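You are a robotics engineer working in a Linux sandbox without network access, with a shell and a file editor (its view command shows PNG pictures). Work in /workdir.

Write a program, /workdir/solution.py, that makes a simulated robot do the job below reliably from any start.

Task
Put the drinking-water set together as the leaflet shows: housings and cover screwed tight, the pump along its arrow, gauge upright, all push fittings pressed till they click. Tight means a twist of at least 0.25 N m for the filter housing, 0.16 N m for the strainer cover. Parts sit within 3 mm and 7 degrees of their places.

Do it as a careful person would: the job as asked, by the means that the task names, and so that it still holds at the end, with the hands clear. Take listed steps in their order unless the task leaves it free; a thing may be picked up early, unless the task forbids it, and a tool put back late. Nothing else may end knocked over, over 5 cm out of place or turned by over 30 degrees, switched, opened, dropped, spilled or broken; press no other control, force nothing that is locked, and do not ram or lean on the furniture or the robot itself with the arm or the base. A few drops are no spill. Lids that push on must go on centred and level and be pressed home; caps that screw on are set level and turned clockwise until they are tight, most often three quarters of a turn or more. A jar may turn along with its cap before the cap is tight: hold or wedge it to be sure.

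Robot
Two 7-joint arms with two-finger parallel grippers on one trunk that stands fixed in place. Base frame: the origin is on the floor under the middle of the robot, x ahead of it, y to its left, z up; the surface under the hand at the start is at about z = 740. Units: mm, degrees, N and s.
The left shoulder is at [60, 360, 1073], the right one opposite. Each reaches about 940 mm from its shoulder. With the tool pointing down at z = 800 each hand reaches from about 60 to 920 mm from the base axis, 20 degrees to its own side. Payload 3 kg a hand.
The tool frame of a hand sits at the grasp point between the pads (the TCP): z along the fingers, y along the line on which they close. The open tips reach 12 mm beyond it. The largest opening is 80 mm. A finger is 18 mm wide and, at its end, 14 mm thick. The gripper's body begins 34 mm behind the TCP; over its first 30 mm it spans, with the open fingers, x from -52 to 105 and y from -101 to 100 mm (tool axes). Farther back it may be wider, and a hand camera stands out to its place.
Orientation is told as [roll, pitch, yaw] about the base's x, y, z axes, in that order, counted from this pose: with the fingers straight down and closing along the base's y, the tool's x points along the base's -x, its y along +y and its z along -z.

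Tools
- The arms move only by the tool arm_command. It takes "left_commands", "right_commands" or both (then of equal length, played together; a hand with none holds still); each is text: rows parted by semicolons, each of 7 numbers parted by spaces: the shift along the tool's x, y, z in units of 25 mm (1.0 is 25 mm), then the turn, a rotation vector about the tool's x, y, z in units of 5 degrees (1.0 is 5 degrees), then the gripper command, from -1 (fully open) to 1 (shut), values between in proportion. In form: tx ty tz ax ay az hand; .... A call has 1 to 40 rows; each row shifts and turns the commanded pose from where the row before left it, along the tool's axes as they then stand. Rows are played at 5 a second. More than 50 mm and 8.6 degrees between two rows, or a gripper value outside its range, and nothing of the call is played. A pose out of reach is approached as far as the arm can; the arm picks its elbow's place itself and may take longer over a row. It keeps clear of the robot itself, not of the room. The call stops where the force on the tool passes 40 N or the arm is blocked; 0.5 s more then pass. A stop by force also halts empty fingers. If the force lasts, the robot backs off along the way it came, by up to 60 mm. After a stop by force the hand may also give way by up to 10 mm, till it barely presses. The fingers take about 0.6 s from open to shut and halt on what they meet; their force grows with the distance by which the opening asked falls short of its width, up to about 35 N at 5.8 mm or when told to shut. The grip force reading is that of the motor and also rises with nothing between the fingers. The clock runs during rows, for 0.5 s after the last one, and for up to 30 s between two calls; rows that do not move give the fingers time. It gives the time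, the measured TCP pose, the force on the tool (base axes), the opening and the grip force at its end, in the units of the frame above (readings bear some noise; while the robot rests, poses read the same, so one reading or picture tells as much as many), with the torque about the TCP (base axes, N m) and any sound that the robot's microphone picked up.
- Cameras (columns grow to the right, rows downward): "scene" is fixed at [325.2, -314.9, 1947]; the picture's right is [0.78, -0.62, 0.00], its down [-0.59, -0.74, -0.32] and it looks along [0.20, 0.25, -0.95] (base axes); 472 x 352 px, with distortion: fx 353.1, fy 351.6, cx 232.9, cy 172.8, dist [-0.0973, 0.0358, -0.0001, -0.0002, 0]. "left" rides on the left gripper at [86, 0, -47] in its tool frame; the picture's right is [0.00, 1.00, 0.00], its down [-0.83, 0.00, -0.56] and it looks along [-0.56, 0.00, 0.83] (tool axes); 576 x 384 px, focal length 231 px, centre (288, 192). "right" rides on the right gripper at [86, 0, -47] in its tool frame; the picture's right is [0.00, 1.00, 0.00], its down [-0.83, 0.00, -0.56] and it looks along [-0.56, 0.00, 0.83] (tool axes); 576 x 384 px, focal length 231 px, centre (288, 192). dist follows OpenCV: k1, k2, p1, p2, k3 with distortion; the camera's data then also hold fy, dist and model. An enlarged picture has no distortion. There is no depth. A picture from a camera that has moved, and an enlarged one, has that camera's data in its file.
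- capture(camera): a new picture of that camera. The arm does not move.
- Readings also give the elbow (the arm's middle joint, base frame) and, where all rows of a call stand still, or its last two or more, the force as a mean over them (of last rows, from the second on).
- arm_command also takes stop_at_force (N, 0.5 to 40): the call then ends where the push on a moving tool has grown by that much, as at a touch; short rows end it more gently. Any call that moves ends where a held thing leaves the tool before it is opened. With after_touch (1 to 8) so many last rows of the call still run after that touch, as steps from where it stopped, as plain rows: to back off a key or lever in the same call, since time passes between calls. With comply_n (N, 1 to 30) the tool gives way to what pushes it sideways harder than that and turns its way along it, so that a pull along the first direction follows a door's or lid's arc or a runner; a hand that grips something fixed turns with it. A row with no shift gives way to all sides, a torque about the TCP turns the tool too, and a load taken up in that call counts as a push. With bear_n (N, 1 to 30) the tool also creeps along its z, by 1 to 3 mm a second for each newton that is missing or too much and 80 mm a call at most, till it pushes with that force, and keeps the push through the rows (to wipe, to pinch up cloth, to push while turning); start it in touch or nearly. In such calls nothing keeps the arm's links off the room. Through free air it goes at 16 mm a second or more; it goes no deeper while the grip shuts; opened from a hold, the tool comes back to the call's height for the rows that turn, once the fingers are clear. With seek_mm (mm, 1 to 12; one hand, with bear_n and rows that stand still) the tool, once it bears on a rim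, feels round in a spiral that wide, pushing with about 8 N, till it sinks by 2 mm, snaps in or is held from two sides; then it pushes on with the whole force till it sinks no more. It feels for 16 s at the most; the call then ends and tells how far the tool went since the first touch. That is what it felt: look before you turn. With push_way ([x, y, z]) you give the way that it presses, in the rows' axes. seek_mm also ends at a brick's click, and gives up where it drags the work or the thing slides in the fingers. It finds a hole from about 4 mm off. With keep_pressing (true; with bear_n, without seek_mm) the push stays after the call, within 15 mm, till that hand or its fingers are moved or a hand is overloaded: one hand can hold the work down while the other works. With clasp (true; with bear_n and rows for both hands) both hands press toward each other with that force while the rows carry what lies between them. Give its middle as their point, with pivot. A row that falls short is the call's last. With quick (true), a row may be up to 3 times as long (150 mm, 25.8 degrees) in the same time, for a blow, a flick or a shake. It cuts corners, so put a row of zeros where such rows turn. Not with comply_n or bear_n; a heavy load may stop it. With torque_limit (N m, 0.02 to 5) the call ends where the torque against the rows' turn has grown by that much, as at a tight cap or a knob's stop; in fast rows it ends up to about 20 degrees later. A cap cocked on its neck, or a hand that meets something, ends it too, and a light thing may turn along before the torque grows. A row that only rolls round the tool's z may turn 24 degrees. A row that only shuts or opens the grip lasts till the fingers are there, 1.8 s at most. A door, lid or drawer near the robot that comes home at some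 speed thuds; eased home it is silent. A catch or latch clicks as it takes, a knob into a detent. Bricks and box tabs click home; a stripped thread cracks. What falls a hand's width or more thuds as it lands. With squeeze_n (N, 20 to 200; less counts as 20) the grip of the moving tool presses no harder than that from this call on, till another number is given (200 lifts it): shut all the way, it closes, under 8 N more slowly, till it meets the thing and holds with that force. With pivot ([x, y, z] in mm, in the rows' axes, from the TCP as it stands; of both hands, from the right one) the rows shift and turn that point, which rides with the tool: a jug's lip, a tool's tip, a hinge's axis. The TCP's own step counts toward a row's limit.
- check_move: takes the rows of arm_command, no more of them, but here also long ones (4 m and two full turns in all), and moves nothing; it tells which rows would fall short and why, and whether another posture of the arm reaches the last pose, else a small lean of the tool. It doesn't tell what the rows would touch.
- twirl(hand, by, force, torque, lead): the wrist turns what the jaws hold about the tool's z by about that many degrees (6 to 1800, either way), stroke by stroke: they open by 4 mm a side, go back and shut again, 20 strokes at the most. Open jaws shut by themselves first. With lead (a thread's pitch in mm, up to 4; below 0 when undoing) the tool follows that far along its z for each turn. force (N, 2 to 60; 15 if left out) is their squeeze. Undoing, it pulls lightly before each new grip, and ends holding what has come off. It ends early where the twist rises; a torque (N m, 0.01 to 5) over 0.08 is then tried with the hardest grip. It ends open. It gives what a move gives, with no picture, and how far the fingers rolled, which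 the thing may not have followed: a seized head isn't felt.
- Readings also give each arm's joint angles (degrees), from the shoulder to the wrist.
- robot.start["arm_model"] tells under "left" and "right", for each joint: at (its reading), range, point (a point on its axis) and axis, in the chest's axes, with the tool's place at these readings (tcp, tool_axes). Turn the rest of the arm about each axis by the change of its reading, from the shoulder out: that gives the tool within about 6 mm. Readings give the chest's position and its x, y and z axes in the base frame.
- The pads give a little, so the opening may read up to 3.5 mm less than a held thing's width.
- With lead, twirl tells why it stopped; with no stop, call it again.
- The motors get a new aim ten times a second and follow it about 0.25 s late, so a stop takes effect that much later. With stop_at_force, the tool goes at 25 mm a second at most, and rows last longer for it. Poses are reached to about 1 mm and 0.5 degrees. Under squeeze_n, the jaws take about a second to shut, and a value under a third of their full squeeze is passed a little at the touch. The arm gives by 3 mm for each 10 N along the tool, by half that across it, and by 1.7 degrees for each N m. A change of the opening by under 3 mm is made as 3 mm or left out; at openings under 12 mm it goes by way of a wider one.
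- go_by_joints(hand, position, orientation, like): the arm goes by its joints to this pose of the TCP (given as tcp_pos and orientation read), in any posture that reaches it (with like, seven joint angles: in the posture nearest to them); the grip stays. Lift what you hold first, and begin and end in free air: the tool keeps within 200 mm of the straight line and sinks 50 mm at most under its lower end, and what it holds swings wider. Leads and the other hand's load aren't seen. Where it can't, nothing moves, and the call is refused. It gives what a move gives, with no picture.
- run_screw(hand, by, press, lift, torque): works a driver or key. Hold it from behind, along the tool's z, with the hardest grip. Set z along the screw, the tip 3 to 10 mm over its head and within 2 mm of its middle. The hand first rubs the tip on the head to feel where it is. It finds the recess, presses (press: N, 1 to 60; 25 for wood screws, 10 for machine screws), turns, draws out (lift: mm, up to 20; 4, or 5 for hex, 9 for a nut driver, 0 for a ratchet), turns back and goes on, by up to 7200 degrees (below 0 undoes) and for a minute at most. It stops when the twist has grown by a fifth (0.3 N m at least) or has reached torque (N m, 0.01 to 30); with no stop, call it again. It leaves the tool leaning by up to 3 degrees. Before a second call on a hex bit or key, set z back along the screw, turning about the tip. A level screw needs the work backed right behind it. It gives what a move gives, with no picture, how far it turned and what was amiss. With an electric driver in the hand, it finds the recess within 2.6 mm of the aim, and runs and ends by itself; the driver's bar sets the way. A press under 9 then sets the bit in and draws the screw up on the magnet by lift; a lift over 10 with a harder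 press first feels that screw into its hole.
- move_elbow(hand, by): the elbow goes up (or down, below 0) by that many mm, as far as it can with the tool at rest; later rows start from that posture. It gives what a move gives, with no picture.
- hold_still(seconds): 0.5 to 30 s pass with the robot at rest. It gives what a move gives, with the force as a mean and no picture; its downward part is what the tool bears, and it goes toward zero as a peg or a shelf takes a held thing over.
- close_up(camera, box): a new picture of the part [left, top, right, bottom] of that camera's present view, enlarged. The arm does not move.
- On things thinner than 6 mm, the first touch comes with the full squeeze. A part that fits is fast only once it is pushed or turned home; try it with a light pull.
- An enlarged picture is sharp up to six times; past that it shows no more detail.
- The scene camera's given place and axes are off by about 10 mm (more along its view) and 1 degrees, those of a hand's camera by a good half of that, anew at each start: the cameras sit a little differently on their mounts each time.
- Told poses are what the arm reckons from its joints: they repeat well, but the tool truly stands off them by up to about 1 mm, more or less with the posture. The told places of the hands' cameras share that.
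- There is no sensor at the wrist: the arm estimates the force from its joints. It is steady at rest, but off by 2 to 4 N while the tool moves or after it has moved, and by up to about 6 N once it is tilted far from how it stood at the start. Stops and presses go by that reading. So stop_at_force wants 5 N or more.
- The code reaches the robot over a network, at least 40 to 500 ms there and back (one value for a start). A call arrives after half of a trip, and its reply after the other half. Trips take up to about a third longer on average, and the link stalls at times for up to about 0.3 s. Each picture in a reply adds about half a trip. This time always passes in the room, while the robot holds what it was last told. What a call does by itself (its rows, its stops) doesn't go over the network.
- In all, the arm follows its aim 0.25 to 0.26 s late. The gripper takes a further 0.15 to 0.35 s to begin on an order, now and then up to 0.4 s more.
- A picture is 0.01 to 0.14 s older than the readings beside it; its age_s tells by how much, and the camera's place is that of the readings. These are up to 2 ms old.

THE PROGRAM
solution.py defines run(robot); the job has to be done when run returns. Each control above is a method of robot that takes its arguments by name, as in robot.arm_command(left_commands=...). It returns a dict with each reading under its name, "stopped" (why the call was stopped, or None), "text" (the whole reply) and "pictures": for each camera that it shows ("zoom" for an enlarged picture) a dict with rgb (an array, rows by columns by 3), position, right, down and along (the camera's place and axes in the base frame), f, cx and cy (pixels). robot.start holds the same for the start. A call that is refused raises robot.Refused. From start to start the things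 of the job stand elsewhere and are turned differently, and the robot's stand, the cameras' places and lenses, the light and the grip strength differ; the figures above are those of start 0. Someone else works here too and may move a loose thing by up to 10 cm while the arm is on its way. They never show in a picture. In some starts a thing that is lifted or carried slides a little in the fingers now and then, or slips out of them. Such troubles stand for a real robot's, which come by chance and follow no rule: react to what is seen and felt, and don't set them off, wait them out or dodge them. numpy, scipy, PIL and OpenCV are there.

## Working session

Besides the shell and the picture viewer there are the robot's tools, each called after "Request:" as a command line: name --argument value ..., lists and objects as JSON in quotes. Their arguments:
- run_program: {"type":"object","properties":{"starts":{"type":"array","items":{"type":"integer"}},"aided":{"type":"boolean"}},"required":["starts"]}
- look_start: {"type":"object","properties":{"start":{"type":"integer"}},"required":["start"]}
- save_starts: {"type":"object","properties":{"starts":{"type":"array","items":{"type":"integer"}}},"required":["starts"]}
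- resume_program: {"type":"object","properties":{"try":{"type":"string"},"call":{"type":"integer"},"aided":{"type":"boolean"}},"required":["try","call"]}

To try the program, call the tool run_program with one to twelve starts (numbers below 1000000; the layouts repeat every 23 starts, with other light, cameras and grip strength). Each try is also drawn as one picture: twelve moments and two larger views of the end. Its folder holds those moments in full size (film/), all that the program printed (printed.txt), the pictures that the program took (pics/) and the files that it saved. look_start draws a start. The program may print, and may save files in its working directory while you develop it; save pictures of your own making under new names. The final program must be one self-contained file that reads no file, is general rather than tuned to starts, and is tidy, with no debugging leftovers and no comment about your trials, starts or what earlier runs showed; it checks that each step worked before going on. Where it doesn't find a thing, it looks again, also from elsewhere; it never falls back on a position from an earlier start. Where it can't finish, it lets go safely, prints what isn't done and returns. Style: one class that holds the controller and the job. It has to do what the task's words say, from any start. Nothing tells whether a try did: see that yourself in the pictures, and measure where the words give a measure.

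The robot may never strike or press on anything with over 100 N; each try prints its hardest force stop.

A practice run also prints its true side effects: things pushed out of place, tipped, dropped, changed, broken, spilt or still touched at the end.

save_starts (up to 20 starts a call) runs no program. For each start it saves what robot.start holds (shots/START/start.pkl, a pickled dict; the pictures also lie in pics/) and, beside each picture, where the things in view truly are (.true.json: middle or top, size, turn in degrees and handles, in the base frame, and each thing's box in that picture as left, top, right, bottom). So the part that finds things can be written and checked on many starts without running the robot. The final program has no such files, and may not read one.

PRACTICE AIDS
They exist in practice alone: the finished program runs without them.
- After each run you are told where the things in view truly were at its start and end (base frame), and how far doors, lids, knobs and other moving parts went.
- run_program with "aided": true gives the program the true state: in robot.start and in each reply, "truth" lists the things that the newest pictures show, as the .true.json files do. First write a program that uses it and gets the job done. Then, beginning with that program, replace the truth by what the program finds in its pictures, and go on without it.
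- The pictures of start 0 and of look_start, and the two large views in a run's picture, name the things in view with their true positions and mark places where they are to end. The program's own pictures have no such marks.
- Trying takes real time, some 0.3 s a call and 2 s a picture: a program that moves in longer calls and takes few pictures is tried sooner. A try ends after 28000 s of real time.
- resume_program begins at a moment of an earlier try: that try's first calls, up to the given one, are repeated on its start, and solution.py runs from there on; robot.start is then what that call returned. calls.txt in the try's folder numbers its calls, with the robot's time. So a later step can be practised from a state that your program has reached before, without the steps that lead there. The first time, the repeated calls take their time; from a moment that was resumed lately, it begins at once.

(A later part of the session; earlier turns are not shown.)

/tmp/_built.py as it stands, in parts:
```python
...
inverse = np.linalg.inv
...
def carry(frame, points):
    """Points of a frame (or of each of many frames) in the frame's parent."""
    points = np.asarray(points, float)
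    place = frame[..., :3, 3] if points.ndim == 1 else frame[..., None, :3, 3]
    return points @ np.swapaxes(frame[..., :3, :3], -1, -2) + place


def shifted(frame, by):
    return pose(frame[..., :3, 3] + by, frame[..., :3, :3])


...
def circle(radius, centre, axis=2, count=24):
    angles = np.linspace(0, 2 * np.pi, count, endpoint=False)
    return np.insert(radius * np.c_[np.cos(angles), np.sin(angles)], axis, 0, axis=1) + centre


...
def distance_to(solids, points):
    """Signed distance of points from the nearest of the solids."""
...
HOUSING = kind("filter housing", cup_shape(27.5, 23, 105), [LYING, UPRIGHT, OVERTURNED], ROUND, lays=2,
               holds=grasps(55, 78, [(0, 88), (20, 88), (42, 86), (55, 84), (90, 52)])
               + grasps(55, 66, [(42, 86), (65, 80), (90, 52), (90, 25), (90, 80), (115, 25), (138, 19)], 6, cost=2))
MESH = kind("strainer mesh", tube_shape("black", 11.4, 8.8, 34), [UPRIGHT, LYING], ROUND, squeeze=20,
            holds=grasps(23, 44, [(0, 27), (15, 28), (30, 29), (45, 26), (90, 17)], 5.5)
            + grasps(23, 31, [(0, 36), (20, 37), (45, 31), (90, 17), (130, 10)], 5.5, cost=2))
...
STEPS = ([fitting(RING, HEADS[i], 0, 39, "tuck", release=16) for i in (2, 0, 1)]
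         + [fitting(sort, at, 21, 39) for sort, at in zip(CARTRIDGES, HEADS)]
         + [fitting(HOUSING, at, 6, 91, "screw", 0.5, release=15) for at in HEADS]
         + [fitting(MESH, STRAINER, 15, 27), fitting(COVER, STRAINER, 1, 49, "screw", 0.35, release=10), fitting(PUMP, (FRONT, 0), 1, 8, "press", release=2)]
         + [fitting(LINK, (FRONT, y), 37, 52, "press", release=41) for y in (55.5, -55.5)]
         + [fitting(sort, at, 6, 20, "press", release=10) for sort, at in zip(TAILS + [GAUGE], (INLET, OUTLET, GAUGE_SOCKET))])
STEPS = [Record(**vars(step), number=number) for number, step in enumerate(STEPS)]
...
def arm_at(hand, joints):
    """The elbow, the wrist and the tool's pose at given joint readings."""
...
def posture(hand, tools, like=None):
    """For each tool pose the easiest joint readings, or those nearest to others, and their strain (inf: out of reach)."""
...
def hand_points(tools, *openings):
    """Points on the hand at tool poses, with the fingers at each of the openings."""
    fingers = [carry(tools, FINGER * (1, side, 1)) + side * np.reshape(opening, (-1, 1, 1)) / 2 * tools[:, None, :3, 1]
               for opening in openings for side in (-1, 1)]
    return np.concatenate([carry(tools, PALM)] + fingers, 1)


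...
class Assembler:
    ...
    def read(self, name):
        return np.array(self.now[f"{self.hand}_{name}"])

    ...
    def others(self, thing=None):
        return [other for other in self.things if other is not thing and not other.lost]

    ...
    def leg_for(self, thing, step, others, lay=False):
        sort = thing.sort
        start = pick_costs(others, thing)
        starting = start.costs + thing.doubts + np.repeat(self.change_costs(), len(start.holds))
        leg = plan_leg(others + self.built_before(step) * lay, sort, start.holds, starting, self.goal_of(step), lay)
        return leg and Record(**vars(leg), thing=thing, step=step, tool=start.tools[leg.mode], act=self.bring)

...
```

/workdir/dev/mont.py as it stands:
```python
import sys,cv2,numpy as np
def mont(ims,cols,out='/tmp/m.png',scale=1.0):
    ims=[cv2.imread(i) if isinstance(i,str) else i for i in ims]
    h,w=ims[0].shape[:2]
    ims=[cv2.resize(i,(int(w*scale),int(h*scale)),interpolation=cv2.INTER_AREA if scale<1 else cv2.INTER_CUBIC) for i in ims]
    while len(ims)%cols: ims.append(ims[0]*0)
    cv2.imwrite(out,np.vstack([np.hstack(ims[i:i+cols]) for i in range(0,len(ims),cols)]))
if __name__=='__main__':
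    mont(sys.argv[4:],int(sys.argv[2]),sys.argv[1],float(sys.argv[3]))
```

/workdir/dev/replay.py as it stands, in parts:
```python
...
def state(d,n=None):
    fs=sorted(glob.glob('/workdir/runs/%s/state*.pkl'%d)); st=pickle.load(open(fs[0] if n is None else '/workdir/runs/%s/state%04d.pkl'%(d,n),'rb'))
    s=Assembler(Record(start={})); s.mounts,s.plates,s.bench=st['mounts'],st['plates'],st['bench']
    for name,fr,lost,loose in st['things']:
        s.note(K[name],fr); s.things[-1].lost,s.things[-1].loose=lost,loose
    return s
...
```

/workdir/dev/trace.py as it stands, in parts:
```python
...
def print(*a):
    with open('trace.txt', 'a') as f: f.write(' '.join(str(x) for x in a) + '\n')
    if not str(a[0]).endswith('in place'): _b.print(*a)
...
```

```bash
cd /workdir; pkill -f sim.py; cat dev/mk.py; cat dev/trace.py; ls runs/046_start3 | head -30; sed -n 190,200p runs/046_start3/trace.txt; sed -n 248,300p runs/046_start3/trace.txt | cut -c1-220
```

```text
"""mk.py [rundir call] [--until N] : builds a traced solution.py (optionally resuming from a saved state)"""
import sys,glob,pickle,re,os,py_compile
a=sys.argv[1:]; until=99
if '--until' in a: i=a.index('--until'); until=int(a[i+1]); del a[i:i+2]
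res=''; exp=''
if '--exp' in a: i=a.index('--exp'); exp=open(a[i+1]).read(); del a[i:i+2]
if a:
    d=glob.glob('/workdir/runs/%s*'%a[0])[0]; st=pickle.load(open(glob.glob(d+'/**/state%04d.pkl'%int(a[1]),recursive=True)[0],'rb')); st['calls']=int(a[1])
    st['first']=sum(1 for n,f,l,loose in st['things'] if not loose)-4
    for h in ('mounts','plates'): st[h]={k:v.tolist() for k,v in st[h].items()}
    res=pickle.dumps(st,protocol=2) and None
    import numpy as np
    for h in ('mounts','plates'): st[h]={k:np.array(v) for k,v in st[h].items()}
    res=pickle.dumps(st).hex()
src=''.join(open(f).read() for f in sorted(glob.glob('/workdir/src/*.py')))
open('/workdir/solution.py','w').write(src+open('/workdir/dev/trace.py').read()+'RESUME=%r\nUNTIL=%d\n'%(res,until)+exp)
py_compile.compile('/workdir/solution.py',doraise=True)


# ---------------- dev tracing
import time as _time, pickle as _pickle, traceback as _tb
np.set_printoptions(precision=1, suppress=True, linewidth=220)
_D = [0]
_N = [0]
_PIC = [0]
def _f(fr):
    if fr is None: return 'None'
    return '%s ax%s yaw%.0f' % (fr[:3, 3], np.round(fr[:3, 2] * 100), heading(fr[:3, 0]))
def _desc(t): return '%d%s%s' % (round(angle_between(t[:3, 2], -Z)), '' if abs(t[2, 0]) < .05 else 'h' if t[2, 0] > 0 else 'l', 'r' if abs(t[2, 1]) > .1 else '')
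import builtins as _b
_LOG = []
def _p(*a):
    with open('trace.txt', 'a') as f: f.write('  ' * _D[0] + ' '.join(str(x) for x in a) + '\n')
def print(*a):
    with open('trace.txt', 'a') as f: f.write(' '.join(str(x) for x in a) + '\n')
    if not str(a[0]).endswith('in place'): _b.print(*a)
def _wrap(name, before=None, after=None):
    old = getattr(Assembler, name)
    def new(s, *a, **k):
        if before: _p('>', name, 't=%.0f c=%d' % (s.now['time'], _N[0]), before(s, *a, **k))
        _D[0] += 1
        try: r = old(s, *a, **k)
        finally: _D[0] -= 1
        if after: _p('<', name, after(s, r, *a, **k))
        return r
    setattr(Assembler, name, new)
_oldcall = Assembler.call
def _call(s, control, **k):
    _N[0] += 1
    try: r = _oldcall(s, control, **k)
    except s.robot.Refused as e:
        _p('REFUSED', control, e); raise
    o = {a: b for a, b in k.items() if not a.endswith('commands') and a not in ('position', 'orientation', 'like', 'hand')}
    if r or s.now.get('heard') or control == 'twirl' or 'bear_n' in o or 'squeeze_n' in o:
        _p('.', control, o, 'c=%d t=%.1f' % (_N[0], s.now['time']), 'tcp', s.read('tcp_pos'), 'F', s.read('force'), 'w', s.read('grip_width'), 'heard', s.now.get('heard'), 'rolled', s.now.get('fingers rolled'), 'STOP', r and r.split(': ')[-1][:48])
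    return r
Assembler.call = _call
_oldview = Assembler.view_of
def _view(s, p):
    _N[0] += 1; _PIC[0] += 1
    return _oldview(s, p)
Assembler.view_of = _view
_LOUD = [0]
_oldfit = fit_pose
_FITS = []
def fit_pose(views, model, frame, spread, **k):
    r = _oldfit(views, model, frame, spread, **k)
    if _LOUD[0]:
        _p('fit pic%d' % _PIC[0], 'plate' if model is PLATE else '', 'score %.2f n%d' % (r.score, r.count), r.values)
        v = views[0]
        im = np.clip(v.rgb[:, :, ::-1], 0, 255).astype('u1').copy()
        for q in seen_edges(v, model, r.frame).spots: cv2.circle(im, tuple((q * 8).round().astype(int).tolist()), 5, (0, 255, 255), -1, cv2.LINE_AA, 3)
        _FITS.append(1); cv2.imwrite('f%03d_%d.jpg' % (_PIC[0], len(_FITS)), im, [1, 80])
    return r
def _loud(name):
    old = getattr(Assembler, name)
    def new(s, *a, **k):
        _LOUD[0] += 1
        try: return old(s, *a, **k)
        finally: _LOUD[0] -= 1
    setattr(Assembler, name, new)
for _n in ('measure', 'sight_seat', 'check_hold', 'tuck'): _loud(_n)
def _state(s):
    return dict(mounts=s.mounts, plates=s.plates, bench=s.bench, hand=s.hand, openings=s.openings, things=[(t.sort.name, t.frame, t.lost, t.loose) for t in s.things])
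def _save(s, *a, **k):
    _pickle.dump(_state(s), open('state%04d.pkl' % _N[0], 'wb')); return ''
_wrap('survey', lambda s: '', lambda s, r: _save(s) + str({h: (s.mounts[h][:3, 3], turn_of(s.mounts[h][:3, :3]), _f(s.plates[h])) for h in SIDES}) + ''.join('\n    %s %s' % (t.sort.name, _f(t.frame)) for t in s.things))
_wrap('mount', lambda s, st: _save(s) + '%d %s' % (st.number, st.sort.name), lambda s, r, st: r)
_wrap('bring', lambda s, l: '%s %s %s>%s mode %d cost %.1f last %s from %s to %s' % (l.thing.sort.name, l.hand, _desc(l.tool), _desc(l.target @ l.hold.frame), l.mode, l.cost, l.last, _f(l.thing.frame), _f(l.target)), lambda s, r, l: r)
_wrap('shove', lambda s, p: '%s %s %s open %d by %s' % (p.thing.sort.name, p.hand, _desc(p.tool), p.opening, (p.target - p.thing.frame)[:3, 3]), lambda s, r, p: _f(p.thing.frame))
_wrap('take', None, lambda s, r, l: '%s %s w %s' % (r, _f(l.thing.frame), s.read('grip_width')))
_wrap('seek', lambda s, t: t.sort.name, lambda s, r, t: '%s %s' % (t.lost, _f(t.frame)))
_wrap('lower', None, lambda s, r, tool, *a: '%s off %s F %s' % (r, (s.tool() - tool)[:3, 3], s.read('force')))
_wrap('tuck', lambda s, *a: '', lambda s, r, *a: r)
_wrap('fasten', None, lambda s, r, t, st: '%s %s' % (r, carry(inverse(s.goal_of(st, st.seat, s.plates[s.hand])), t.frame[:3, 3])))
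_wrap('replan_held', lambda s, l, lay: 'grip off %s %s' % ((s.held.grip - l.hold.frame)[:3, 3], turn_of(l.hold.frame[:3, :3].T @ s.held.grip[:3, :3])), lambda s, r, l, lay: l.last)
_wrap('screw', lambda s, *a: '', lambda s, r, *a: r)
_wrap('press', lambda s, *a: '', lambda s, r, *a: r)
_wrap('set_down', lambda s: '')
_wrap('look_round', lambda s, p, *a: p)
_oldmatch = match
def match(views, sort, *a):
    h = _oldmatch(views, sort, *a)
    _p('match', sort.name, h and '%.2f %.2f %s %s' % (h.share, h.score, h.sure, _f(h.frame)))
    return h
_oldcal = calibrate
def calibrate(v, p):
    r = _oldcal(v, p); _p('calibrate', len(v), r and (r.score, r.values, np.sqrt(np.diag(r.doubt)))); return r
_KINDS = {k.name: k for k in [BASE, LEAFLET] + SEARCH_ORDER}
def run(robot):
    s = Assembler(robot)
    try:
        if RESUME:
            st = _pickle.loads(bytes.fromhex(RESUME))
            def survey():
                s.mounts, s.plates, s.bench, s.hand, s.openings, s.floor = st['mounts'], st['plates'], st['bench'], st['hand'], st['openings'], TABLE
                for name, fr, lost, loose in st['things']:
                    s.note(_KINDS[name], fr); s.things[-1].lost, s.things[-1].loose = lost, loose
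            s.survey = survey
            _N[0] = st['calls']
            if st['first']: s.clear_the_back = lambda: None
        else: st = dict(first=0)
        old = s.mount
        s.mount = lambda step: old(step) if st['first'] <= step.number < UNTIL else step.number == UNTIL and _save(s) or True
        if 'experiment' in globals(): s.survey(); experiment(s)
        else: s.run()
    except Exception:
        print(_tb.format_exc())
    print('cpu %.0f calls %d' % (_time.process_time(), _N[0]))
calls.txt
f016_1.jpg
f017_2.jpg
f017_3.jpg
f017_4.jpg
f018_5.jpg
f019_6.jpg
f020_7.jpg
f021_8.jpg
f022_9.jpg
f023_10.jpg
f024_11.jpg
f024_12.jpg
f024_13.jpg
f025_14.jpg
f026_15.jpg
f027_16.jpg
f027_17.jpg
f028_18.jpg
f029_19.jpg
f029_20.jpg
f029_21.jpg
f030_22.jpg
f031_23.jpg
f032_24.jpg
f032_25.jpg
f032_26.jpg
f033_27.jpg
f034_28.jpg
f035_29.jpg
    fit pic44  score 0.36 n473 [-0.5 -0.3 -0.1 -0.  -0.8 -0.2]
    fit pic44  score 0.34 n452 [ 1.1 -0.3 -0.  -0.  -0.8 -0.1]
    fit pic44  score 0.34 n490 [ 0.8 -0.3 -0.1  0.1 -0.8 -0.2]
    fit pic44  score 0.32 n481 [ 1.4 -0.4  0.1 -0.  -0.6 -0.2]
    fit pic44  score 0.41 n498 [-0.7 -0.3  0.1  0.1 -0.2  0. ]
    fit pic44  score 0.44 n471 [ 1.2 -0.3  0.1 -0.  -0.1  0. ]
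      . arm_command {'stop_at_force': 7} c=327 t=528.8 tcp [389.6  51.1 768.3] F [-0.7 -1.1  0.8] w 54.6 heard None rolled None STOP the force on the tool changed by as much as was 
    < lower True off [0.3 0.5 1.2] F [-0.7 -1.1  0.8]
    . arm_command {'stop_at_force': 9} c=329 t=531.6 tcp [389.6  50.9 760.7] F [-2.1 -0.8  1.3] w 64.6 heard None rolled None STOP the force on the tool passed its limit at 40 N (
  < bring False
  > bring t=534 c=331 filter housing right 48h>42l mode 29 cost 2.0 last True from [416.2   4.5 767.5] ax[-50.  87.   0.] yaw120 to [ 712.  -150.2  778.1] ax[  0.   0. 100.] yaw120
    fit pic50  score 0.47 n434 [ 0.5 -0.2  1.2 -0.3 -0.8  0.6]
    fit pic50  score 0.51 n420 [ 6.8 -0.1  5.4 -0.3  0.9  0.7]
    fit pic50 plate score 0.57 n510 [-0.4 -0.1  0.  -0.  -0.  -0.1]
      . arm_command {'stop_at_force': 7} c=425 t=721.9 tcp [ 712.9 -251.9  843.3] F [-2.5 -1.8  5.8] w 54.4 heard None rolled None STOP the force on the tool changed by as much as was 
      . arm_command {'stop_at_force': 7} c=426 t=723.1 tcp [ 712.9 -252.   842.5] F [-2.5 -1.6  5.1] w 54.3 heard None rolled None STOP the force on the tool changed by as much as was 
    < lower False off [-0.2 -0.7  8. ] F [-2.5 -1.6  5.1]
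    fit pic51  score 0.60 n401 [ 0.4  0.2 -0.9 -0.2 -0.1  0.3]
    fit pic51  score 0.50 n428 [-0.   0.1 -0.2 -0.3  0.6  0.6]
    fit pic51  score 0.56 n437 [ 5.5  0.2  2.3 -0.5  1.1  0.7]
    fit pic51 plate score 0.58 n517 [-0.4  0.   0.1 -0.  -0.  -0.1]
      . arm_command {'stop_at_force': 7} c=439 t=740.3 tcp [ 713.  -250.9  836.6] F [-1.3 -1.   5.8] w 54.1 heard None rolled None STOP the force on the tool changed by as much as was 
    < lower True off [-0.1 -0.7  2.1] F [-1.3 -1.   5.8]
  < bring True
    > screw t=745 c=443 
      fit pic52 plate score 0.56 n737 [-0.3  0.  -0.1  0.  -0.1 -0. ]
      . twirl {'by': 200.0, 'force': 30, 'torque': 0.5, 'lead': 3.0} c=451 t=766.0 tcp [ 711.8 -237.9  864.1] F [-1.9 -0.9  1.6] w 71.0 heard None rolled 200.0 STOP None
      . twirl {'by': 200.0, 'force': 30, 'torque': 0.5, 'lead': 3.0} c=457 t=780.7 tcp [ 712.3 -238.4  863.3] F [-1.5  0.4  0.7] w 70.6 heard None rolled 200.0 STOP None
      . twirl {'by': 200.0, 'force': 30, 'torque': 0.5, 'lead': 3.0} c=460 t=792.9 tcp [ 711.9 -238.5  861.3] F [-0.2  0.2  1.1] w 69.8 heard None rolled 200.0 STOP None
      . twirl {'by': 200.0, 'force': 30, 'torque': 0.5, 'lead': 3.0} c=464 t=805.9 tcp [ 712.2 -238.1  859.7] F [-2.2 -0.5  1.3] w 70.3 heard None rolled 200.0 STOP None
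      . twirl {'by': 200.0, 'force': 30, 'torque': 0.5, 'lead': 3.0} c=470 t=820.4 tcp [ 711.7 -237.8  857.2] F [-0.6  0.9  2.2] w 71.0 heard None rolled 200.0 STOP None
      . twirl {'by': 200.0, 'force': 30, 'torque': 0.5, 'lead': 3.0} c=476 t=842.1 tcp [ 711.5 -237.5  857.7] F [-0.6 -0.3  0.6] w 70.6 heard None rolled 92.0 STOP the twist at the wrist rose to the torque asked 
    < screw True
  < fasten True [-0.4  0.   9.1]
< mount True
filter housing: in place
> mount t=844 c=477 9 strainer mesh
  > bring t=844 c=477 strainer mesh left 30h>30h mode 5 cost 3.1 last True from [832.7 -19.5 740. ] ax[ -0.  -0. 100.] yaw-15 to [625.1 -13.1 778.1] ax[  0.   0. 100.] yaw-90
      fit pic53  score 0.70 n103 [-0.4 -0.1  0.  -0.1  0.1  0. ]
      . arm_command {'stop_at_force': 9} c=487 t=858.6 tcp [833.1 -19.5 776.1] F [2.8 0.2 0.3] w 43.9 heard None rolled None STOP the force on the tool changed by as much as was 
      . arm_command {'stop_at_force': 9} c=488 t=859.8 tcp [833.4 -18.6 777.3] F [1.3 0.8 0.5] w 43.9 heard None rolled None STOP the force on the tool changed by as much as was 
    < take False [832.3 -19.6 740. ] ax[  0.  -0. 100.] yaw-15 w 43.9
  < bring False
  > bring t=861 c=489 strainer mesh left 30h>30h mode 5 cost 5.2 last True from [832.3 -19.6 740. ] ax[  0.  -0. 100.] yaw-15 to [625.1 -13.1 778.1] ax[  0.   0. 100.] yaw-90
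      fit pic54  score 0.67 n100 [-0.2 -0.2  0.1 -0.1  0.1  0.1]
      . arm_command {'stop_at_force': 9} c=498 t=869.3 tcp [832.9 -19.3 779.1] F [ 2.9 -1.  -0.8] w 43.9 heard None rolled None STOP the force on the tool changed by as much as was 
      . arm_command {'stop_at_force': 9} c=499 t=870.5 tcp [832.4 -19.  778.7] F [2.5 2.1 0. ] w 43.9 heard None rolled None STOP the force on the tool changed by as much as was 
    < take False [832.  -19.8 740.2] ax[  0.   0. 100.] yaw-15 w 43.9
  < bring False
  > bring t=871 c=500 strainer mesh left 30h>30h mode 5 cost 8.2 last True from [832.  -19.8 740.2] ax[  0.   0. 100.] yaw-15 to [625.1 -13.1 778.1] ax[  0.   0. 100.] yaw-90
      fit pic55  score 0.70 n98 [ 0.1  0.2  0.1 -0.   0.1  0. ]
      . arm_command {'stop_at_force': 9} c=509 t=880.4 tcp [833.5 -18.4 777.6] F [ 0.2  1.2 -0.8] w 43.9 heard None rolled None STOP the force on the tool changed by as much as was 
      . arm_command {'stop_at_force': 9} c=510 t=881.6 tcp [833.1 -19.4 778.3] F [ 3.1  0.4 -0.2] w 43.9 heard None rolled None STOP the force on the tool changed by as much as was 
    < take False [832.2 -19.7 740.2] ax[  0.   0. 100.] yaw-15 w 43.9
  < bring False
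  > bring t=883 c=511 strainer mesh left 30h>30h mode 5 cost 11.2 last True from [832.2 -19.7 740.2] ax[  0.   0. 100.] yaw-15 to [625.1 -13.1 778.1] ax[  0.   0. 100.] yaw-90
      fit pic56  score 0.69 n100 [-0.2  0.1  0.  -0.   0.   0. ]
      . arm_command {'stop_at_force': 9} c=520 t=891.6 tcp [832.9 -18.3 777. ] F [2.7 2.2 0. ] w 43.9 heard None rolled None STOP the force on the tool changed by as much as was 
      . arm_command {'stop_at_force': 9} c=521 t=892.7 tcp [833.1 -18.7 777.2] F [ 1.6  0.1 -1.1] w 43.9 heard None rolled None STOP the force on the tool changed by as much as was 
    < take False [831.9 -19.6 740.3] ax[  0.   0. 100.] yaw-15 w 43.9
  < bring False
  > bring t=894 c=522 strainer mesh left 30h>30h mode 5 cost 14.2 last True from [831.9 -19.6 740.3] ax[  0.   0. 100.] yaw-15 to [625.1 -13.1 778.1] ax[  0.   0. 100.] yaw-90
      fit pic57  score 0.72 n100 [ 0.2 -0.1 -0.  -0.   0.   0. ]
      . arm_command {'stop_at_force': 9} c=531 t=902.0 tcp [833.1 -18.7 774.4] F [ 1.3 -0.9 -0.2] w 43.9 heard None rolled None STOP the force on the tool changed by as much as was 
```

```bash
cd /workdir; sed -n 300,360p runs/046_start3/trace.txt | cut -c1-200; cat runs/046_start3/printed.txt | tail -30; sed -n 478,492p runs/046_start3/calls.txt | cut -c1-250; head -50 runs/046_start3/trace.txt | tail -26 | cut -c1-200; ls runs/046_start3/film runs/046_start3/*.p*
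```

```text
      . arm_command {'stop_at_force': 9} c=531 t=902.0 tcp [833.1 -18.7 774.4] F [ 1.3 -0.9 -0.2] w 43.9 heard None rolled None STOP the force on the tool changed by as much as was 
      . arm_command {'stop_at_force': 9} c=532 t=903.1 tcp [833.6 -18.7 776.5] F [4.3 1.6 0.1] w 43.9 heard None rolled None STOP the force on the tool changed by as much as was 
    < take False [832.  -19.7 740.3] ax[  0.   0. 100.] yaw-14 w 43.9
  < bring False
  > bring t=904 c=533 strainer mesh left 30h>30h mode 5 cost 17.2 last True from [832.  -19.7 740.3] ax[  0.   0. 100.] yaw-14 to [625.1 -13.1 778.1] ax[  0.   0. 100.] yaw-90
      fit pic58  score 0.68 n102 [-0.  0.  0. -0.  0.  0.]
    < take False [832.  -19.7 740.3] ax[  1.   0. 100.] yaw-14 w 43.9
  < bring False
  > bring t=916 c=546 strainer mesh left 30h>30h mode 5 cost 20.2 last True from [832.  -19.7 740.3] ax[  1.   0. 100.] yaw-14 to [625.1 -13.1 778.1] ax[  0.   0. 100.] yaw-90
      fit pic59  score 0.69 n100 [-0.1 -0.   0.  -0.  -0.   0.1]
      . arm_command {'stop_at_force': 9} c=555 t=925.6 tcp [832.5 -19.1 777.6] F [12.4  0.3 -1.1] w 43.9 heard None rolled None STOP the force on the tool changed by as much as was 
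      . arm_command {'stop_at_force': 9} c=556 t=926.8 tcp [832.5 -19.1 778.2] F [ 3.6  0.6 -0.1] w 43.9 heard None rolled None STOP the force on the tool changed by as much as was 
    < take False [831.9 -19.7 740.3] ax[  1.   0. 100.] yaw-14 w 43.9
  < bring False
  > bring t=928 c=557 strainer mesh left 30h>30h mode 5 cost 23.2 last True from [831.9 -19.7 740.3] ax[  1.   0. 100.] yaw-14 to [625.1 -13.1 778.1] ax[  0.   0. 100.] yaw-90
      fit pic60  score 0.70 n98 [ 0.1 -0.1 -0.1 -0.   0.  -0. ]
      . arm_command {'stop_at_force': 9} c=566 t=936.3 tcp [832.8 -18.5 774.7] F [ 1.9 -0.1 -0.8] w 43.9 heard None rolled None STOP the force on the tool changed by as much as was 
      . arm_command {'stop_at_force': 9} c=567 t=937.6 tcp [833.3 -18.8 776.4] F [2.4 1.7 0.3] w 43.9 heard None rolled None STOP the force on the tool changed by as much as was 
    < take False [832.  -19.9 740.3] ax[  1.   0. 100.] yaw-14 w 43.9
  < bring False
  > bring t=939 c=568 strainer mesh left 30h>30h mode 5 cost 26.3 last True from [832.  -19.9 740.3] ax[  1.   0. 100.] yaw-14 to [625.1 -13.1 778.1] ax[  0.   0. 100.] yaw-90
      fit pic61  score 0.71 n100 [ 0.2  0.2  0.  -0.   0.1 -0. ]
    < take False [832.2 -19.6 740.3] ax[  1.   0. 100.] yaw-14 w 43.9
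  < bring False
  > bring t=950 c=581 strainer mesh left 30h>30h mode 5 cost 29.3 last True from [832.2 -19.6 740.3] ax[  1.   0. 100.] yaw-14 to [625.1 -13.1 778.1] ax[  0.   0. 100.] yaw-90
      fit pic62  score 0.73 n102 [-0.4 -0.4  0.  -0.   0.   0. ]
      . arm_command {'stop_at_force': 9} c=590 t=959.3 tcp [833.  -19.4 776. ] F [2.  1.4 0.4] w 43.9 heard None rolled None STOP the force on the tool changed by as much as was 
      . arm_command {'stop_at_force': 9} c=591 t=960.5 tcp [832.9 -18.8 775.3] F [ 1.3  1.8 -1.3] w 43.9 heard None rolled None STOP the force on the tool changed by as much as was 
    < take False [831.8 -20.  740.3] ax[  1.   1. 100.] yaw-14 w 43.9
  < bring False
  > bring t=962 c=592 strainer mesh left 30h>30h mode 5 cost 32.3 last True from [831.8 -20.  740.3] ax[  1.   1. 100.] yaw-14 to [625.1 -13.1 778.1] ax[  0.   0. 100.] yaw-90
      fit pic63  score 0.69 n100 [ 0.1 -0.1  0.1 -0.  -0.   0.1]
      . arm_command {'stop_at_force': 9} c=598 t=967.6 tcp [832.2 -19.3 777.2] F [ 1.   0.6 -0.4] w 43.9 heard None rolled None STOP the force on the tool changed by as much as was 
      . arm_command {'stop_at_force': 9} c=599 t=968.8 tcp [833.1 -19.8 776.7] F [ 0.1  0.1 -1. ] w 43.9 heard None rolled None STOP the force on the tool changed by as much as was 
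    < take False [832.  -20.1 740.4] ax[  1.   1. 100.] yaw-14 w 43.9
  < bring False
  > bring t=970 c=600 strainer mesh left 30h>30h mode 5 cost 35.3 last True from [832.  -20.1 740.4] ax[  1.   1. 100.] yaw-14 to [625.1 -13.1 778.1] ax[  0.   0. 100.] yaw-90
      fit pic64  score 0.70 n100 [ 0.1  0.3  0.   0.   0.1 -0.1]
      . arm_command {'stop_at_force': 9} c=608 t=977.8 tcp [832.8 -19.1 777.6] F [ 0.7  0.  -2.2] w 43.9 heard None rolled None STOP the force on the tool changed by as much as was 
      . arm_command {'stop_at_force': 9} c=609 t=978.9 tcp [833.1 -18.9 777.5] F [ 1.5  1.2 -2.1] w 43.9 heard None rolled None STOP the force on the tool changed by as much as was 
    < take False [832.  -19.8 740.4] ax[  1.   1. 100.] yaw-14 w 43.9
  < bring False
  > bring t=980 c=610 strainer mesh left 30h>30h mode 5 cost 38.3 last True from [832.  -19.8 740.4] ax[  1.   1. 100.] yaw-14 to [625.1 -13.1 778.1] ax[  0.   0. 100.] yaw-90
      fit pic65  score 0.71 n100 [-0.   0.  -0.1 -0.   0.  -0. ]
      . arm_command {'stop_at_force': 9} c=616 t=985.9 tcp [832.  -19.7 778.3] F [ 2.8 -0.7 -1.3] w 43.9 heard None rolled None STOP the force on the tool changed by as much as was 
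      . arm_command {'stop_at_force': 9} c=617 t=987.0 tcp [832.2 -19.6 778.1] F [ 1.4 -0.8  0.3] w 43.9 heard None rolled None STOP the force on the tool changed by as much as was 
    < take False [832.  -19.7 740.3] ax[  1.   1. 100.] yaw-15 w 43.9
  < bring False
  > bring t=988 c=618 strainer mesh left 30h>30h mode 5 cost 41.3 last True from [832.  -19.7 740.3] ax[  1.   1. 100.] yaw-15 to [625.1 -13.1 778.1] ax[  0.   0. 100.] yaw-90
      fit pic66  score 0.69 n100 [ 0.1 -0.1  0.  -0.  -0.   0. ]
    < take False [832.1 -19.8 740.3] ax[  1.   1. 100.] yaw-14 w 43.9
  < bring False
stopped: the strainer mesh can't be brought to its place
not done: strainer mesh, strainer cover, pump, link pipe, link pipe, blue hose tail, green hose tail, gauge
cpu 99 calls 634
stopped: the strainer mesh can't be brought to its place
not done: strainer mesh, strainer cover, pump, link pipe, link pipe, blue hose tail, green hose tail, gauge
cpu 99 calls 634
478 846.4 s go_by_joints
479 848.6 s arm_command
480 850.7 s go_by_joints
481 852.9 s go_by_joints
482 853.8 s arm_command
483 853.9 s close_up
484 854.9 s arm_command
485 855.6 s arm_command
486 856.4 s arm_command
487 858.6 s arm_command
488 859.8 s arm_command
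489 860.9 s arm_command
490 862.1 s arm_command
491 862.8 s go_by_joints
492 863.6 s arm_command
    leaflet [ 876.9 -189.1  740.2] ax[50.  1. 87.] yaw1
    board [ 581.8 -489.   741.6] ax[ -0.   0. 100.] yaw180
    seal ring [593.7 270.2 746.8] ax[ -0.   0. 100.] yaw-8
    seal ring [503.7 276.5 746.9] ax[ -0.   0. 100.] yaw-4
    seal ring [683.3 264.  746.9] ax[  0.   0. 100.] yaw6
    rack [591.7 270.5 740.2] ax[ -0.  -0. 100.] yaw176
    pump [ 442.8 -488.2  740.1] ax[  0.   0. 100.] yaw-147
    black cartridge [886.   60.9 740.2] ax[ -1.   0. 100.] yaw5
    orange cartridge [588.3 370.4 740.3] ax[ -0.  -0. 100.] yaw0
    link pipe [ 486.3 -253.7  748.7] ax[-73. -68.  -0.] yaw81
    link pipe [ 786.8 -310.5  749.6] ax[100.   5.  -0.] yaw162
    blue hose tail [ 781.8 -229.1  749.9] ax[87. 49.  0.] yaw28
    green hose tail [ 356.8 -393.3  749.3] ax[83. 55.  0.] yaw35
    gauge [ 672.6 -511.9  741.9] ax[  0.   0. 100.] yaw-38
    white cartridge [783.2  73.7 741.1] ax[ -1.  -0. 100.] yaw11
    strainer mesh [832.7 -19.5 740. ] ax[ -0.  -0. 100.] yaw-15
    filter housing [478.4 142.2 767.5] ax[92. 39.  0.] yaw28
    filter housing [ 675.9 -419.2  767.6] ax[ 98. -19.  -0.] yaw170
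    filter housing [ 922.6 -553.6  767.8] ax[15. 99. -0.] yaw-98
    strainer cover [483.6   6.2 760.9] ax[77. 64.  0.] yaw41
> mount t=49 c=32 0 seal ring
  > bring t=49 c=32 seal ring right 30h>30h mode 18 cost 3.7 last True from [503.7 276.5 746.9] ax[ -0.   0. 100.] yaw-4 to [ 712.  -238.2  779.1] ax[  0.   0. 100.] yaw-90
      fit pic16  score 0.88 n193 [-0.2  0.1 -0.1  0.   0.1 -0. ]
      . arm_command {'squeeze_n': 200} c=47 t=99.5 tcp [503.4 277.8 755.4] F [ 0.8 -1.  -1.2] w 34.6 heard None rolled None STOP None
    < take True [503.5 276.6 746.9] ax[  0.   0. 100.] yaw-4 w 34.6
    fit pic17  score 0.66 n178 [-0.2  0.2  0.3  0.  -0.7 -0.1]
runs/046_start3/film.png
runs/046_start3/solution.py
runs/046_start3/state0032.pkl
runs/046_start3/state0097.pkl
runs/046_start3/state0124.pkl
runs/046_start3/state0168.pkl
runs/046_start3/state0188.pkl
runs/046_start3/state0212.pkl
runs/046_start3/state0238.pkl
runs/046_start3/state0304.pkl
runs/046_start3/state0398.pkl
runs/046_start3/state0477.pkl

runs/046_start3/film:
00_0s.png
01_41s.png
02_96s.png
03_136s.png
04_191s.png
05_240s.png
06_333s.png
07_414s.png
08_583s.png
09_808s.png
10_898s.png
11_1005s.png
```

```bash
cd /workdir; python3 dev/mont.py /tmp/m.png 2 1 runs/046_start3/f053_*.jpg runs/046_start3/f056_*.jpg; ls runs/046_start3/pics | sort -n | tail -5
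```

```text
655_zoom.png
665_zoom.json
665_zoom.png
673_zoom.json
673_zoom.png
```

View /workdir/runs/046_start3/film.png

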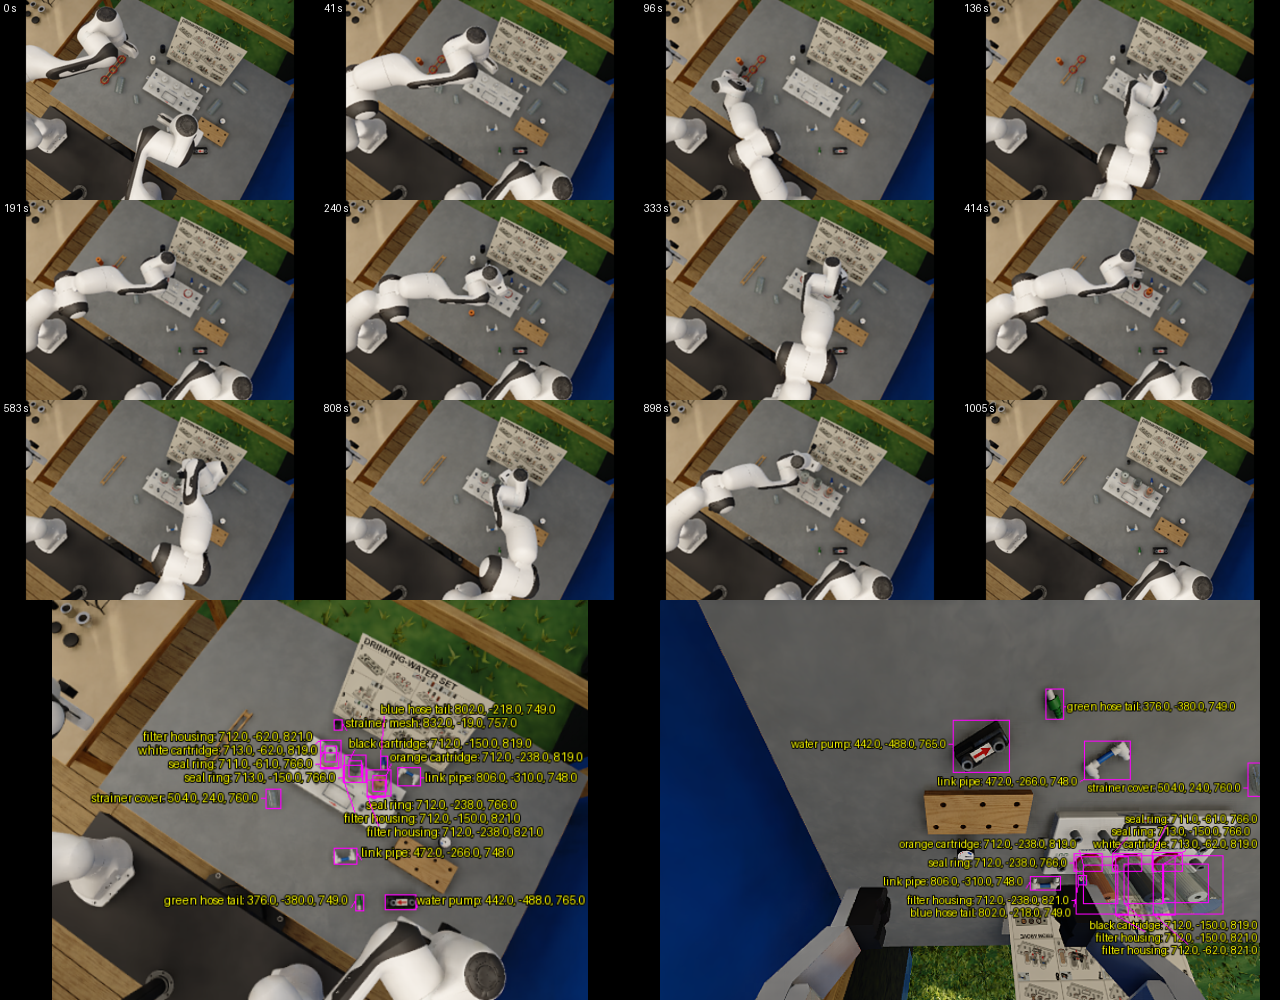

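```bash
cd /workdir; python3 dev/mont.py /tmp/m.png 2 2 runs/046_start3/film/10_898s.png runs/046_start3/film/11_1005s.png
```

```text
(no output)
```

View /tmp/m.png

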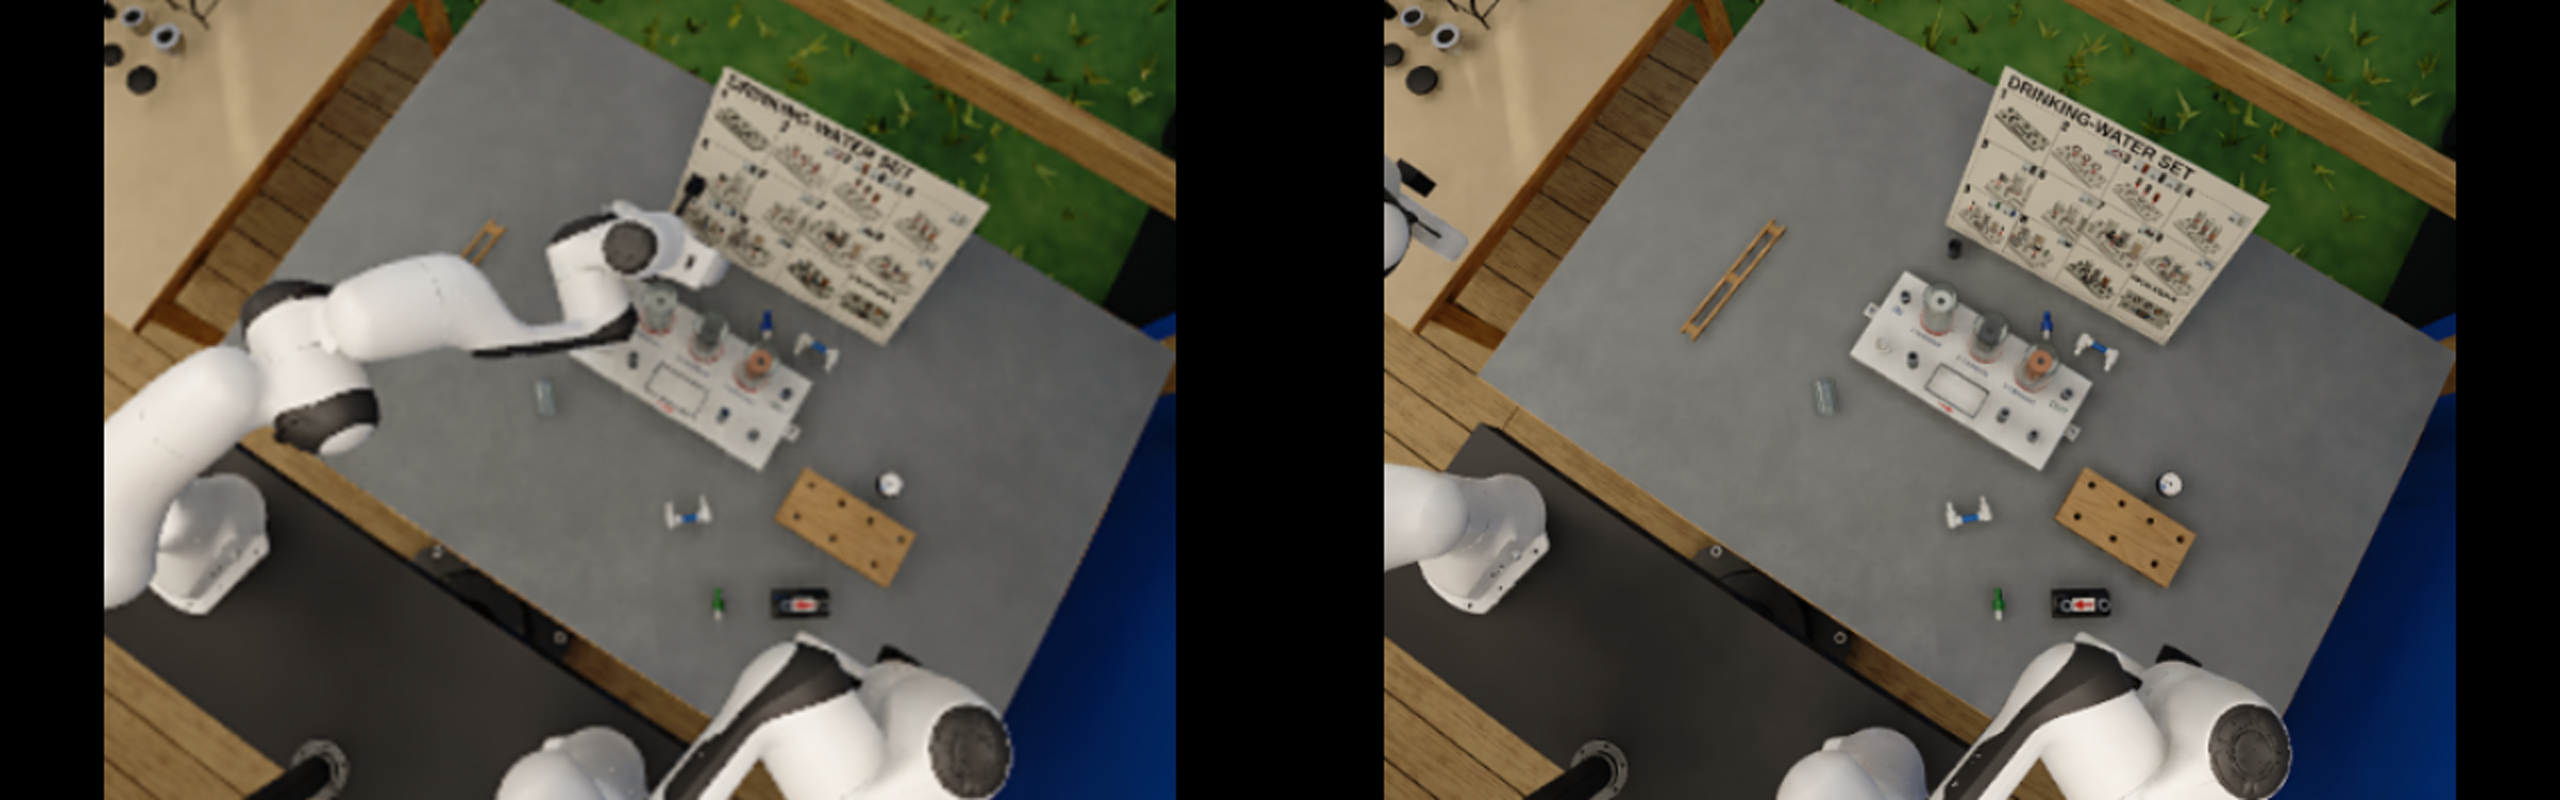

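```bash
cd /workdir; cat dev/lib.py | head -30; cat dev/replay.py; python3 - <<'E'
import json,glob
for n in sorted(glob.glob('runs/046_start3/pics/*.json'),key=lambda s:int(s.split('/')[-1].split('_')[0]))[-14:-12]:
    print(n,open(n).read()[:600])
E
```

```text
import glob,json,os,sys,time,pickle
_src=''.join(open(f).read() for f in sorted(glob.glob('/workdir/src/*.py')))
open('/tmp/_built.py','w').write(_src)
exec(compile(_src,'/tmp/_built.py','exec'))
np.set_printoptions(precision=2,suppress=True,linewidth=200)
def load(f):
    d=json.load(open(f[:-4]+'.json')); d={k:np.array(v) if isinstance(v,list) else v for k,v in d.items()}
    d['rgb']=cv2.imread(f)[:,:,::-1].copy(); return d
def overlay(view,items,scale=1,gain=1.0):
    im=cv2.resize(np.clip(view.rgb[:,:,::-1]*gain,0,255).astype('u1'),None,fx=scale,fy=scale,interpolation=cv2.INTER_CUBIC)
    for m,fr in items:
        e=seen_edges(view,m,fr)
        for s in e.spots: cv2.circle(im,tuple((((s+.5)*scale-.5)*8).round().astype(int).tolist()),6,(0,255,255),-1,cv2.LINE_AA,3)
    return im
def mont(ims,cols,out='/tmp/m.png',scale=1.0):
    ims=[cv2.imread(i) if isinstance(i,str) else i for i in ims]
    h,w=ims[0].shape[:2]
    ims=[cv2.resize(i,(int(w*scale),int(h*scale)),interpolation=cv2.INTER_AREA if scale<1 else cv2.INTER_CUBIC) for i in ims]
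    while len(ims)%cols: ims.append(ims[0]*0)
    cv2.imwrite(out,np.vstack([np.hstack(ims[i:i+cols]) for i in range(0,len(ims),cols)]))
def fit_dims(views,build,dims,frame,spread,viewspread=(.5,.5,.5,.1,.1,.1),spans=(4,3,2,1.5,1.2,1),sd=1.5,contrast=12,mountspread=None,fixed=()):
    """dev: fit dimensions, pose, per-view errors"""
    names=[k for k in dims if k not in fixed]; dims=dict(dims); d0=dict(dims); n=len(names)
    groups={}
    gi=[groups.setdefault(tuple(v.told[:3,3].round(-1)),len(groups)) for v in views]
    G=len(groups); x=np.zeros(n+12+6*G)
    sp=np.r_[[sd]*n,np.maximum(spread,1e-3),mountspread or [1e-3]*6,list(viewspread)*G]
    base=[v.camera.copy() for v in views]
    def cam(x,i): return base[i]@nudge(x[n+6:n+12])@nudge(x[n+12+6*gi[i]:n+18+6*gi[i]])
    def fr(x): return shifted(pose(frame[:3,3],turn(x[n+3:n+6])@frame[:3,:3]),x[n:n+3])
"""helpers to replay searches on a run's pictures"""
import sys; sys.path.insert(0,'/workdir/dev')
from lib import *
K={k.name:k for k in [BASE,LEAFLET]+SEARCH_ORDER}
def state(d,n=None):
    fs=sorted(glob.glob('/workdir/runs/%s/state*.pkl'%d)); st=pickle.load(open(fs[0] if n is None else '/workdir/runs/%s/state%04d.pkl'%(d,n),'rb'))
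    s=Assembler(Record(start={})); s.mounts,s.plates,s.bench=st['mounts'],st['plates'],st['bench']
    for name,fr,lost,loose in st['things']:
        s.note(K[name],fr); s.things[-1].lost,s.things[-1].loose=lost,loose
    return s
def view(s,f):
    h='left' if 'left' in f else 'right'
    v=make_view(load(f),s.mounts[h]); v.blockers=[(finger_solids(80,1.5),v.told@inverse(CAMERA))]; return v
def pics(d,lo=1,hi=9999): return [f for f in sorted(glob.glob('/workdir/runs/%s/pics/*t.png'%d)) if lo<=int(os.path.basename(f).split('_')[0])<=hi]
def fr(f): return '%s ax%s yaw%.0f'%(f[:3,3].round(1),np.round(f[:3,2]*100),heading(f[:3,0]))
runs/046_start3/pics/532_zoom.json {"position": [882.2, -18.6, 922.4], "right": [0.0057, -1.0, -0.0026], "down": [-0.9976, -0.0058, 0.0699], "along": [-0.0699, 0.0022, -0.9976], "f": 976.0, "cx": 304.9, "cy": -33.8, "age_s": 0.043}
runs/046_start3/pics/542_zoom.json {"position": [881.4, -18.2, 922.2], "right": [0.0058, -1.0, -0.0006], "down": [-0.9974, -0.0058, 0.0719], "along": [-0.0719, 0.0002, -0.9975], "f": 976.0, "cx": 304.9, "cy": -29.5, "age_s": 0.032}
```

```bash
cd /workdir; cat > /tmp/t1.py <<'E'
exec(open('/workdir/dev/replay.py').read())
s=state('046_start3',477); s.hand='left'
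th=[t for t in s.things if t.sort is MESH][0]
oth=s.others(th)
leg=s.leg_for(th,STEPS[9],oth)
T=leg.tool; print(T, leg.cost)
for dz in (0,8):
    TT=shifted(T,dz*Z)
    P=hand_points(TT[None],44)[0]
    for o in oth:
        d=distance_to(o.sort.solids,carry(inverse(o.frame),P))
        if d.min()<40: print(dz,o.sort.name,o.frame[:3,3],d.min(),carry(inverse(TT),P[d.argmin()]))
# housing rim in tool frame
h=[t for t in s.things if t.sort is HOUSING][0]
for h in s.things:
  if h.sort is HOUSING and abs(h.frame[1,3]+62)<5:
    print(carry(inverse(shifted(T,8*Z)),carry(h.frame,circle(26,(0,0,104),count=12))))
print(posture('left',T).joints)
a=arm_at('left',posture('left',T).joints[0]); print(a.wrist,a.elbow, carry(inverse(T),a.wrist))
E
python3 /tmp/t1.py
```

```text
[[  0.87   0.01   0.5  832.68]
 [  0.    -1.     0.   -19.58]
 [  0.5   -0.    -0.87 769.03]
 [  0.     0.     0.     1.  ]] 2.25168544753276
0 base plate [ 670.   -150.16  763.13] 21.712437989809374 [-52. -17. -45.]
0 leaflet [ 876.9  -189.11  740.19] 32.23822062208484 [  9. -36.  12.]
0 seal ring [712.05 -62.18 763.03] 32.9223471162533 [-52.  17. -45.]
0 black cartridge [ 712.03 -150.17  784.07] 34.228861307927474 [ -21.67  102.   -121.67]
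0 white cartridge [712.08 -62.17 784.03] 19.384781802779507 [ -38.97   22.5  -112.  ]
0 filter housing [712.06 -62.18 769.03] 8.884781802779514 [ -38.97   22.5  -112.  ]
0 filter housing [ 712.01 -150.18  769.07] 15.937401909051944 [ -22.  102. -145.]
8 base plate [ 670.   -150.16  763.13] 28.98067119276376 [-52. -17. -45.]
8 leaflet [ 876.9  -189.11  740.19] 36.24649666400552 [  9. -36.  12.]
8 seal ring [712.05 -62.18 763.03] 37.019398731302246 [-52.  17. -45.]
8 black cartridge [ 712.03 -150.17  784.07] 37.1904787241923 [ -21.67  102.   -121.67]
8 white cartridge [712.08 -62.17 784.03] 19.37660004427005 [ -38.97   22.5  -112.  ]
8 filter housing [712.06 -62.18 769.03] 8.872001210783047 [ -38.97   22.5  -112.  ]
8 filter housing [ 712.01 -150.18  769.07] 21.591062219099598 [ -22.  102. -145.]
[[ -33.86   41.79 -130.57]
 [ -36.82   28.77 -132.25]
 [ -45.     19.19 -136.98]
 [ -56.23   15.62 -143.49]
 [ -67.48   19.02 -150.04]
 [ -75.76   28.47 -154.87]
 [ -78.83   41.45 -156.7 ]
 [ -75.87   54.47 -155.02]
 [ -67.68   64.05 -150.29]
 [ -56.46   67.62 -143.78]
 [ -45.2    64.22 -137.23]
 [ -36.93   54.77 -132.4 ]]
[[  29.74   77.81   -5.13   45.77  -18.74   31.51 -136.  ]]
[673.83  40.27 916.59] [ 346.93  204.6  1059.4 ] [ -63.3   -61.13 -207.  ]
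```

```bash
cd /workdir; ls runs | head -20; ls runs/002*/ runs/003*/ runs/004*/ | head -60; ls dev
```

```text
003_start1
004_start0
005_start0
006_start0
007_start0
008_start0
009_start1
010_start12
010_start13
010_start18
010_start2
010_start20
010_start22
010_start3
010_start5
010_start6
010_start7
011_start0
012_start0
013_start0
runs/003_start1/:
pics

runs/004_start0/:
calls.txt
film
film.png
pics
printed.txt
solution.py
an.py
ba.py
base.py
brute.py
cal.pkl
cups.py
dbg4.py
e1.py
e2.py
e3.py
e4.py
ed.py
exp_base.py
fm.py
found
gen.py
gt.pkl
lib.py
mk.py
mk.sh
mont.py
reach.py
replay.py
resurvey.py
sim.py
trace.pyls: cannot access 'runs/002*/': No such file or directory
```

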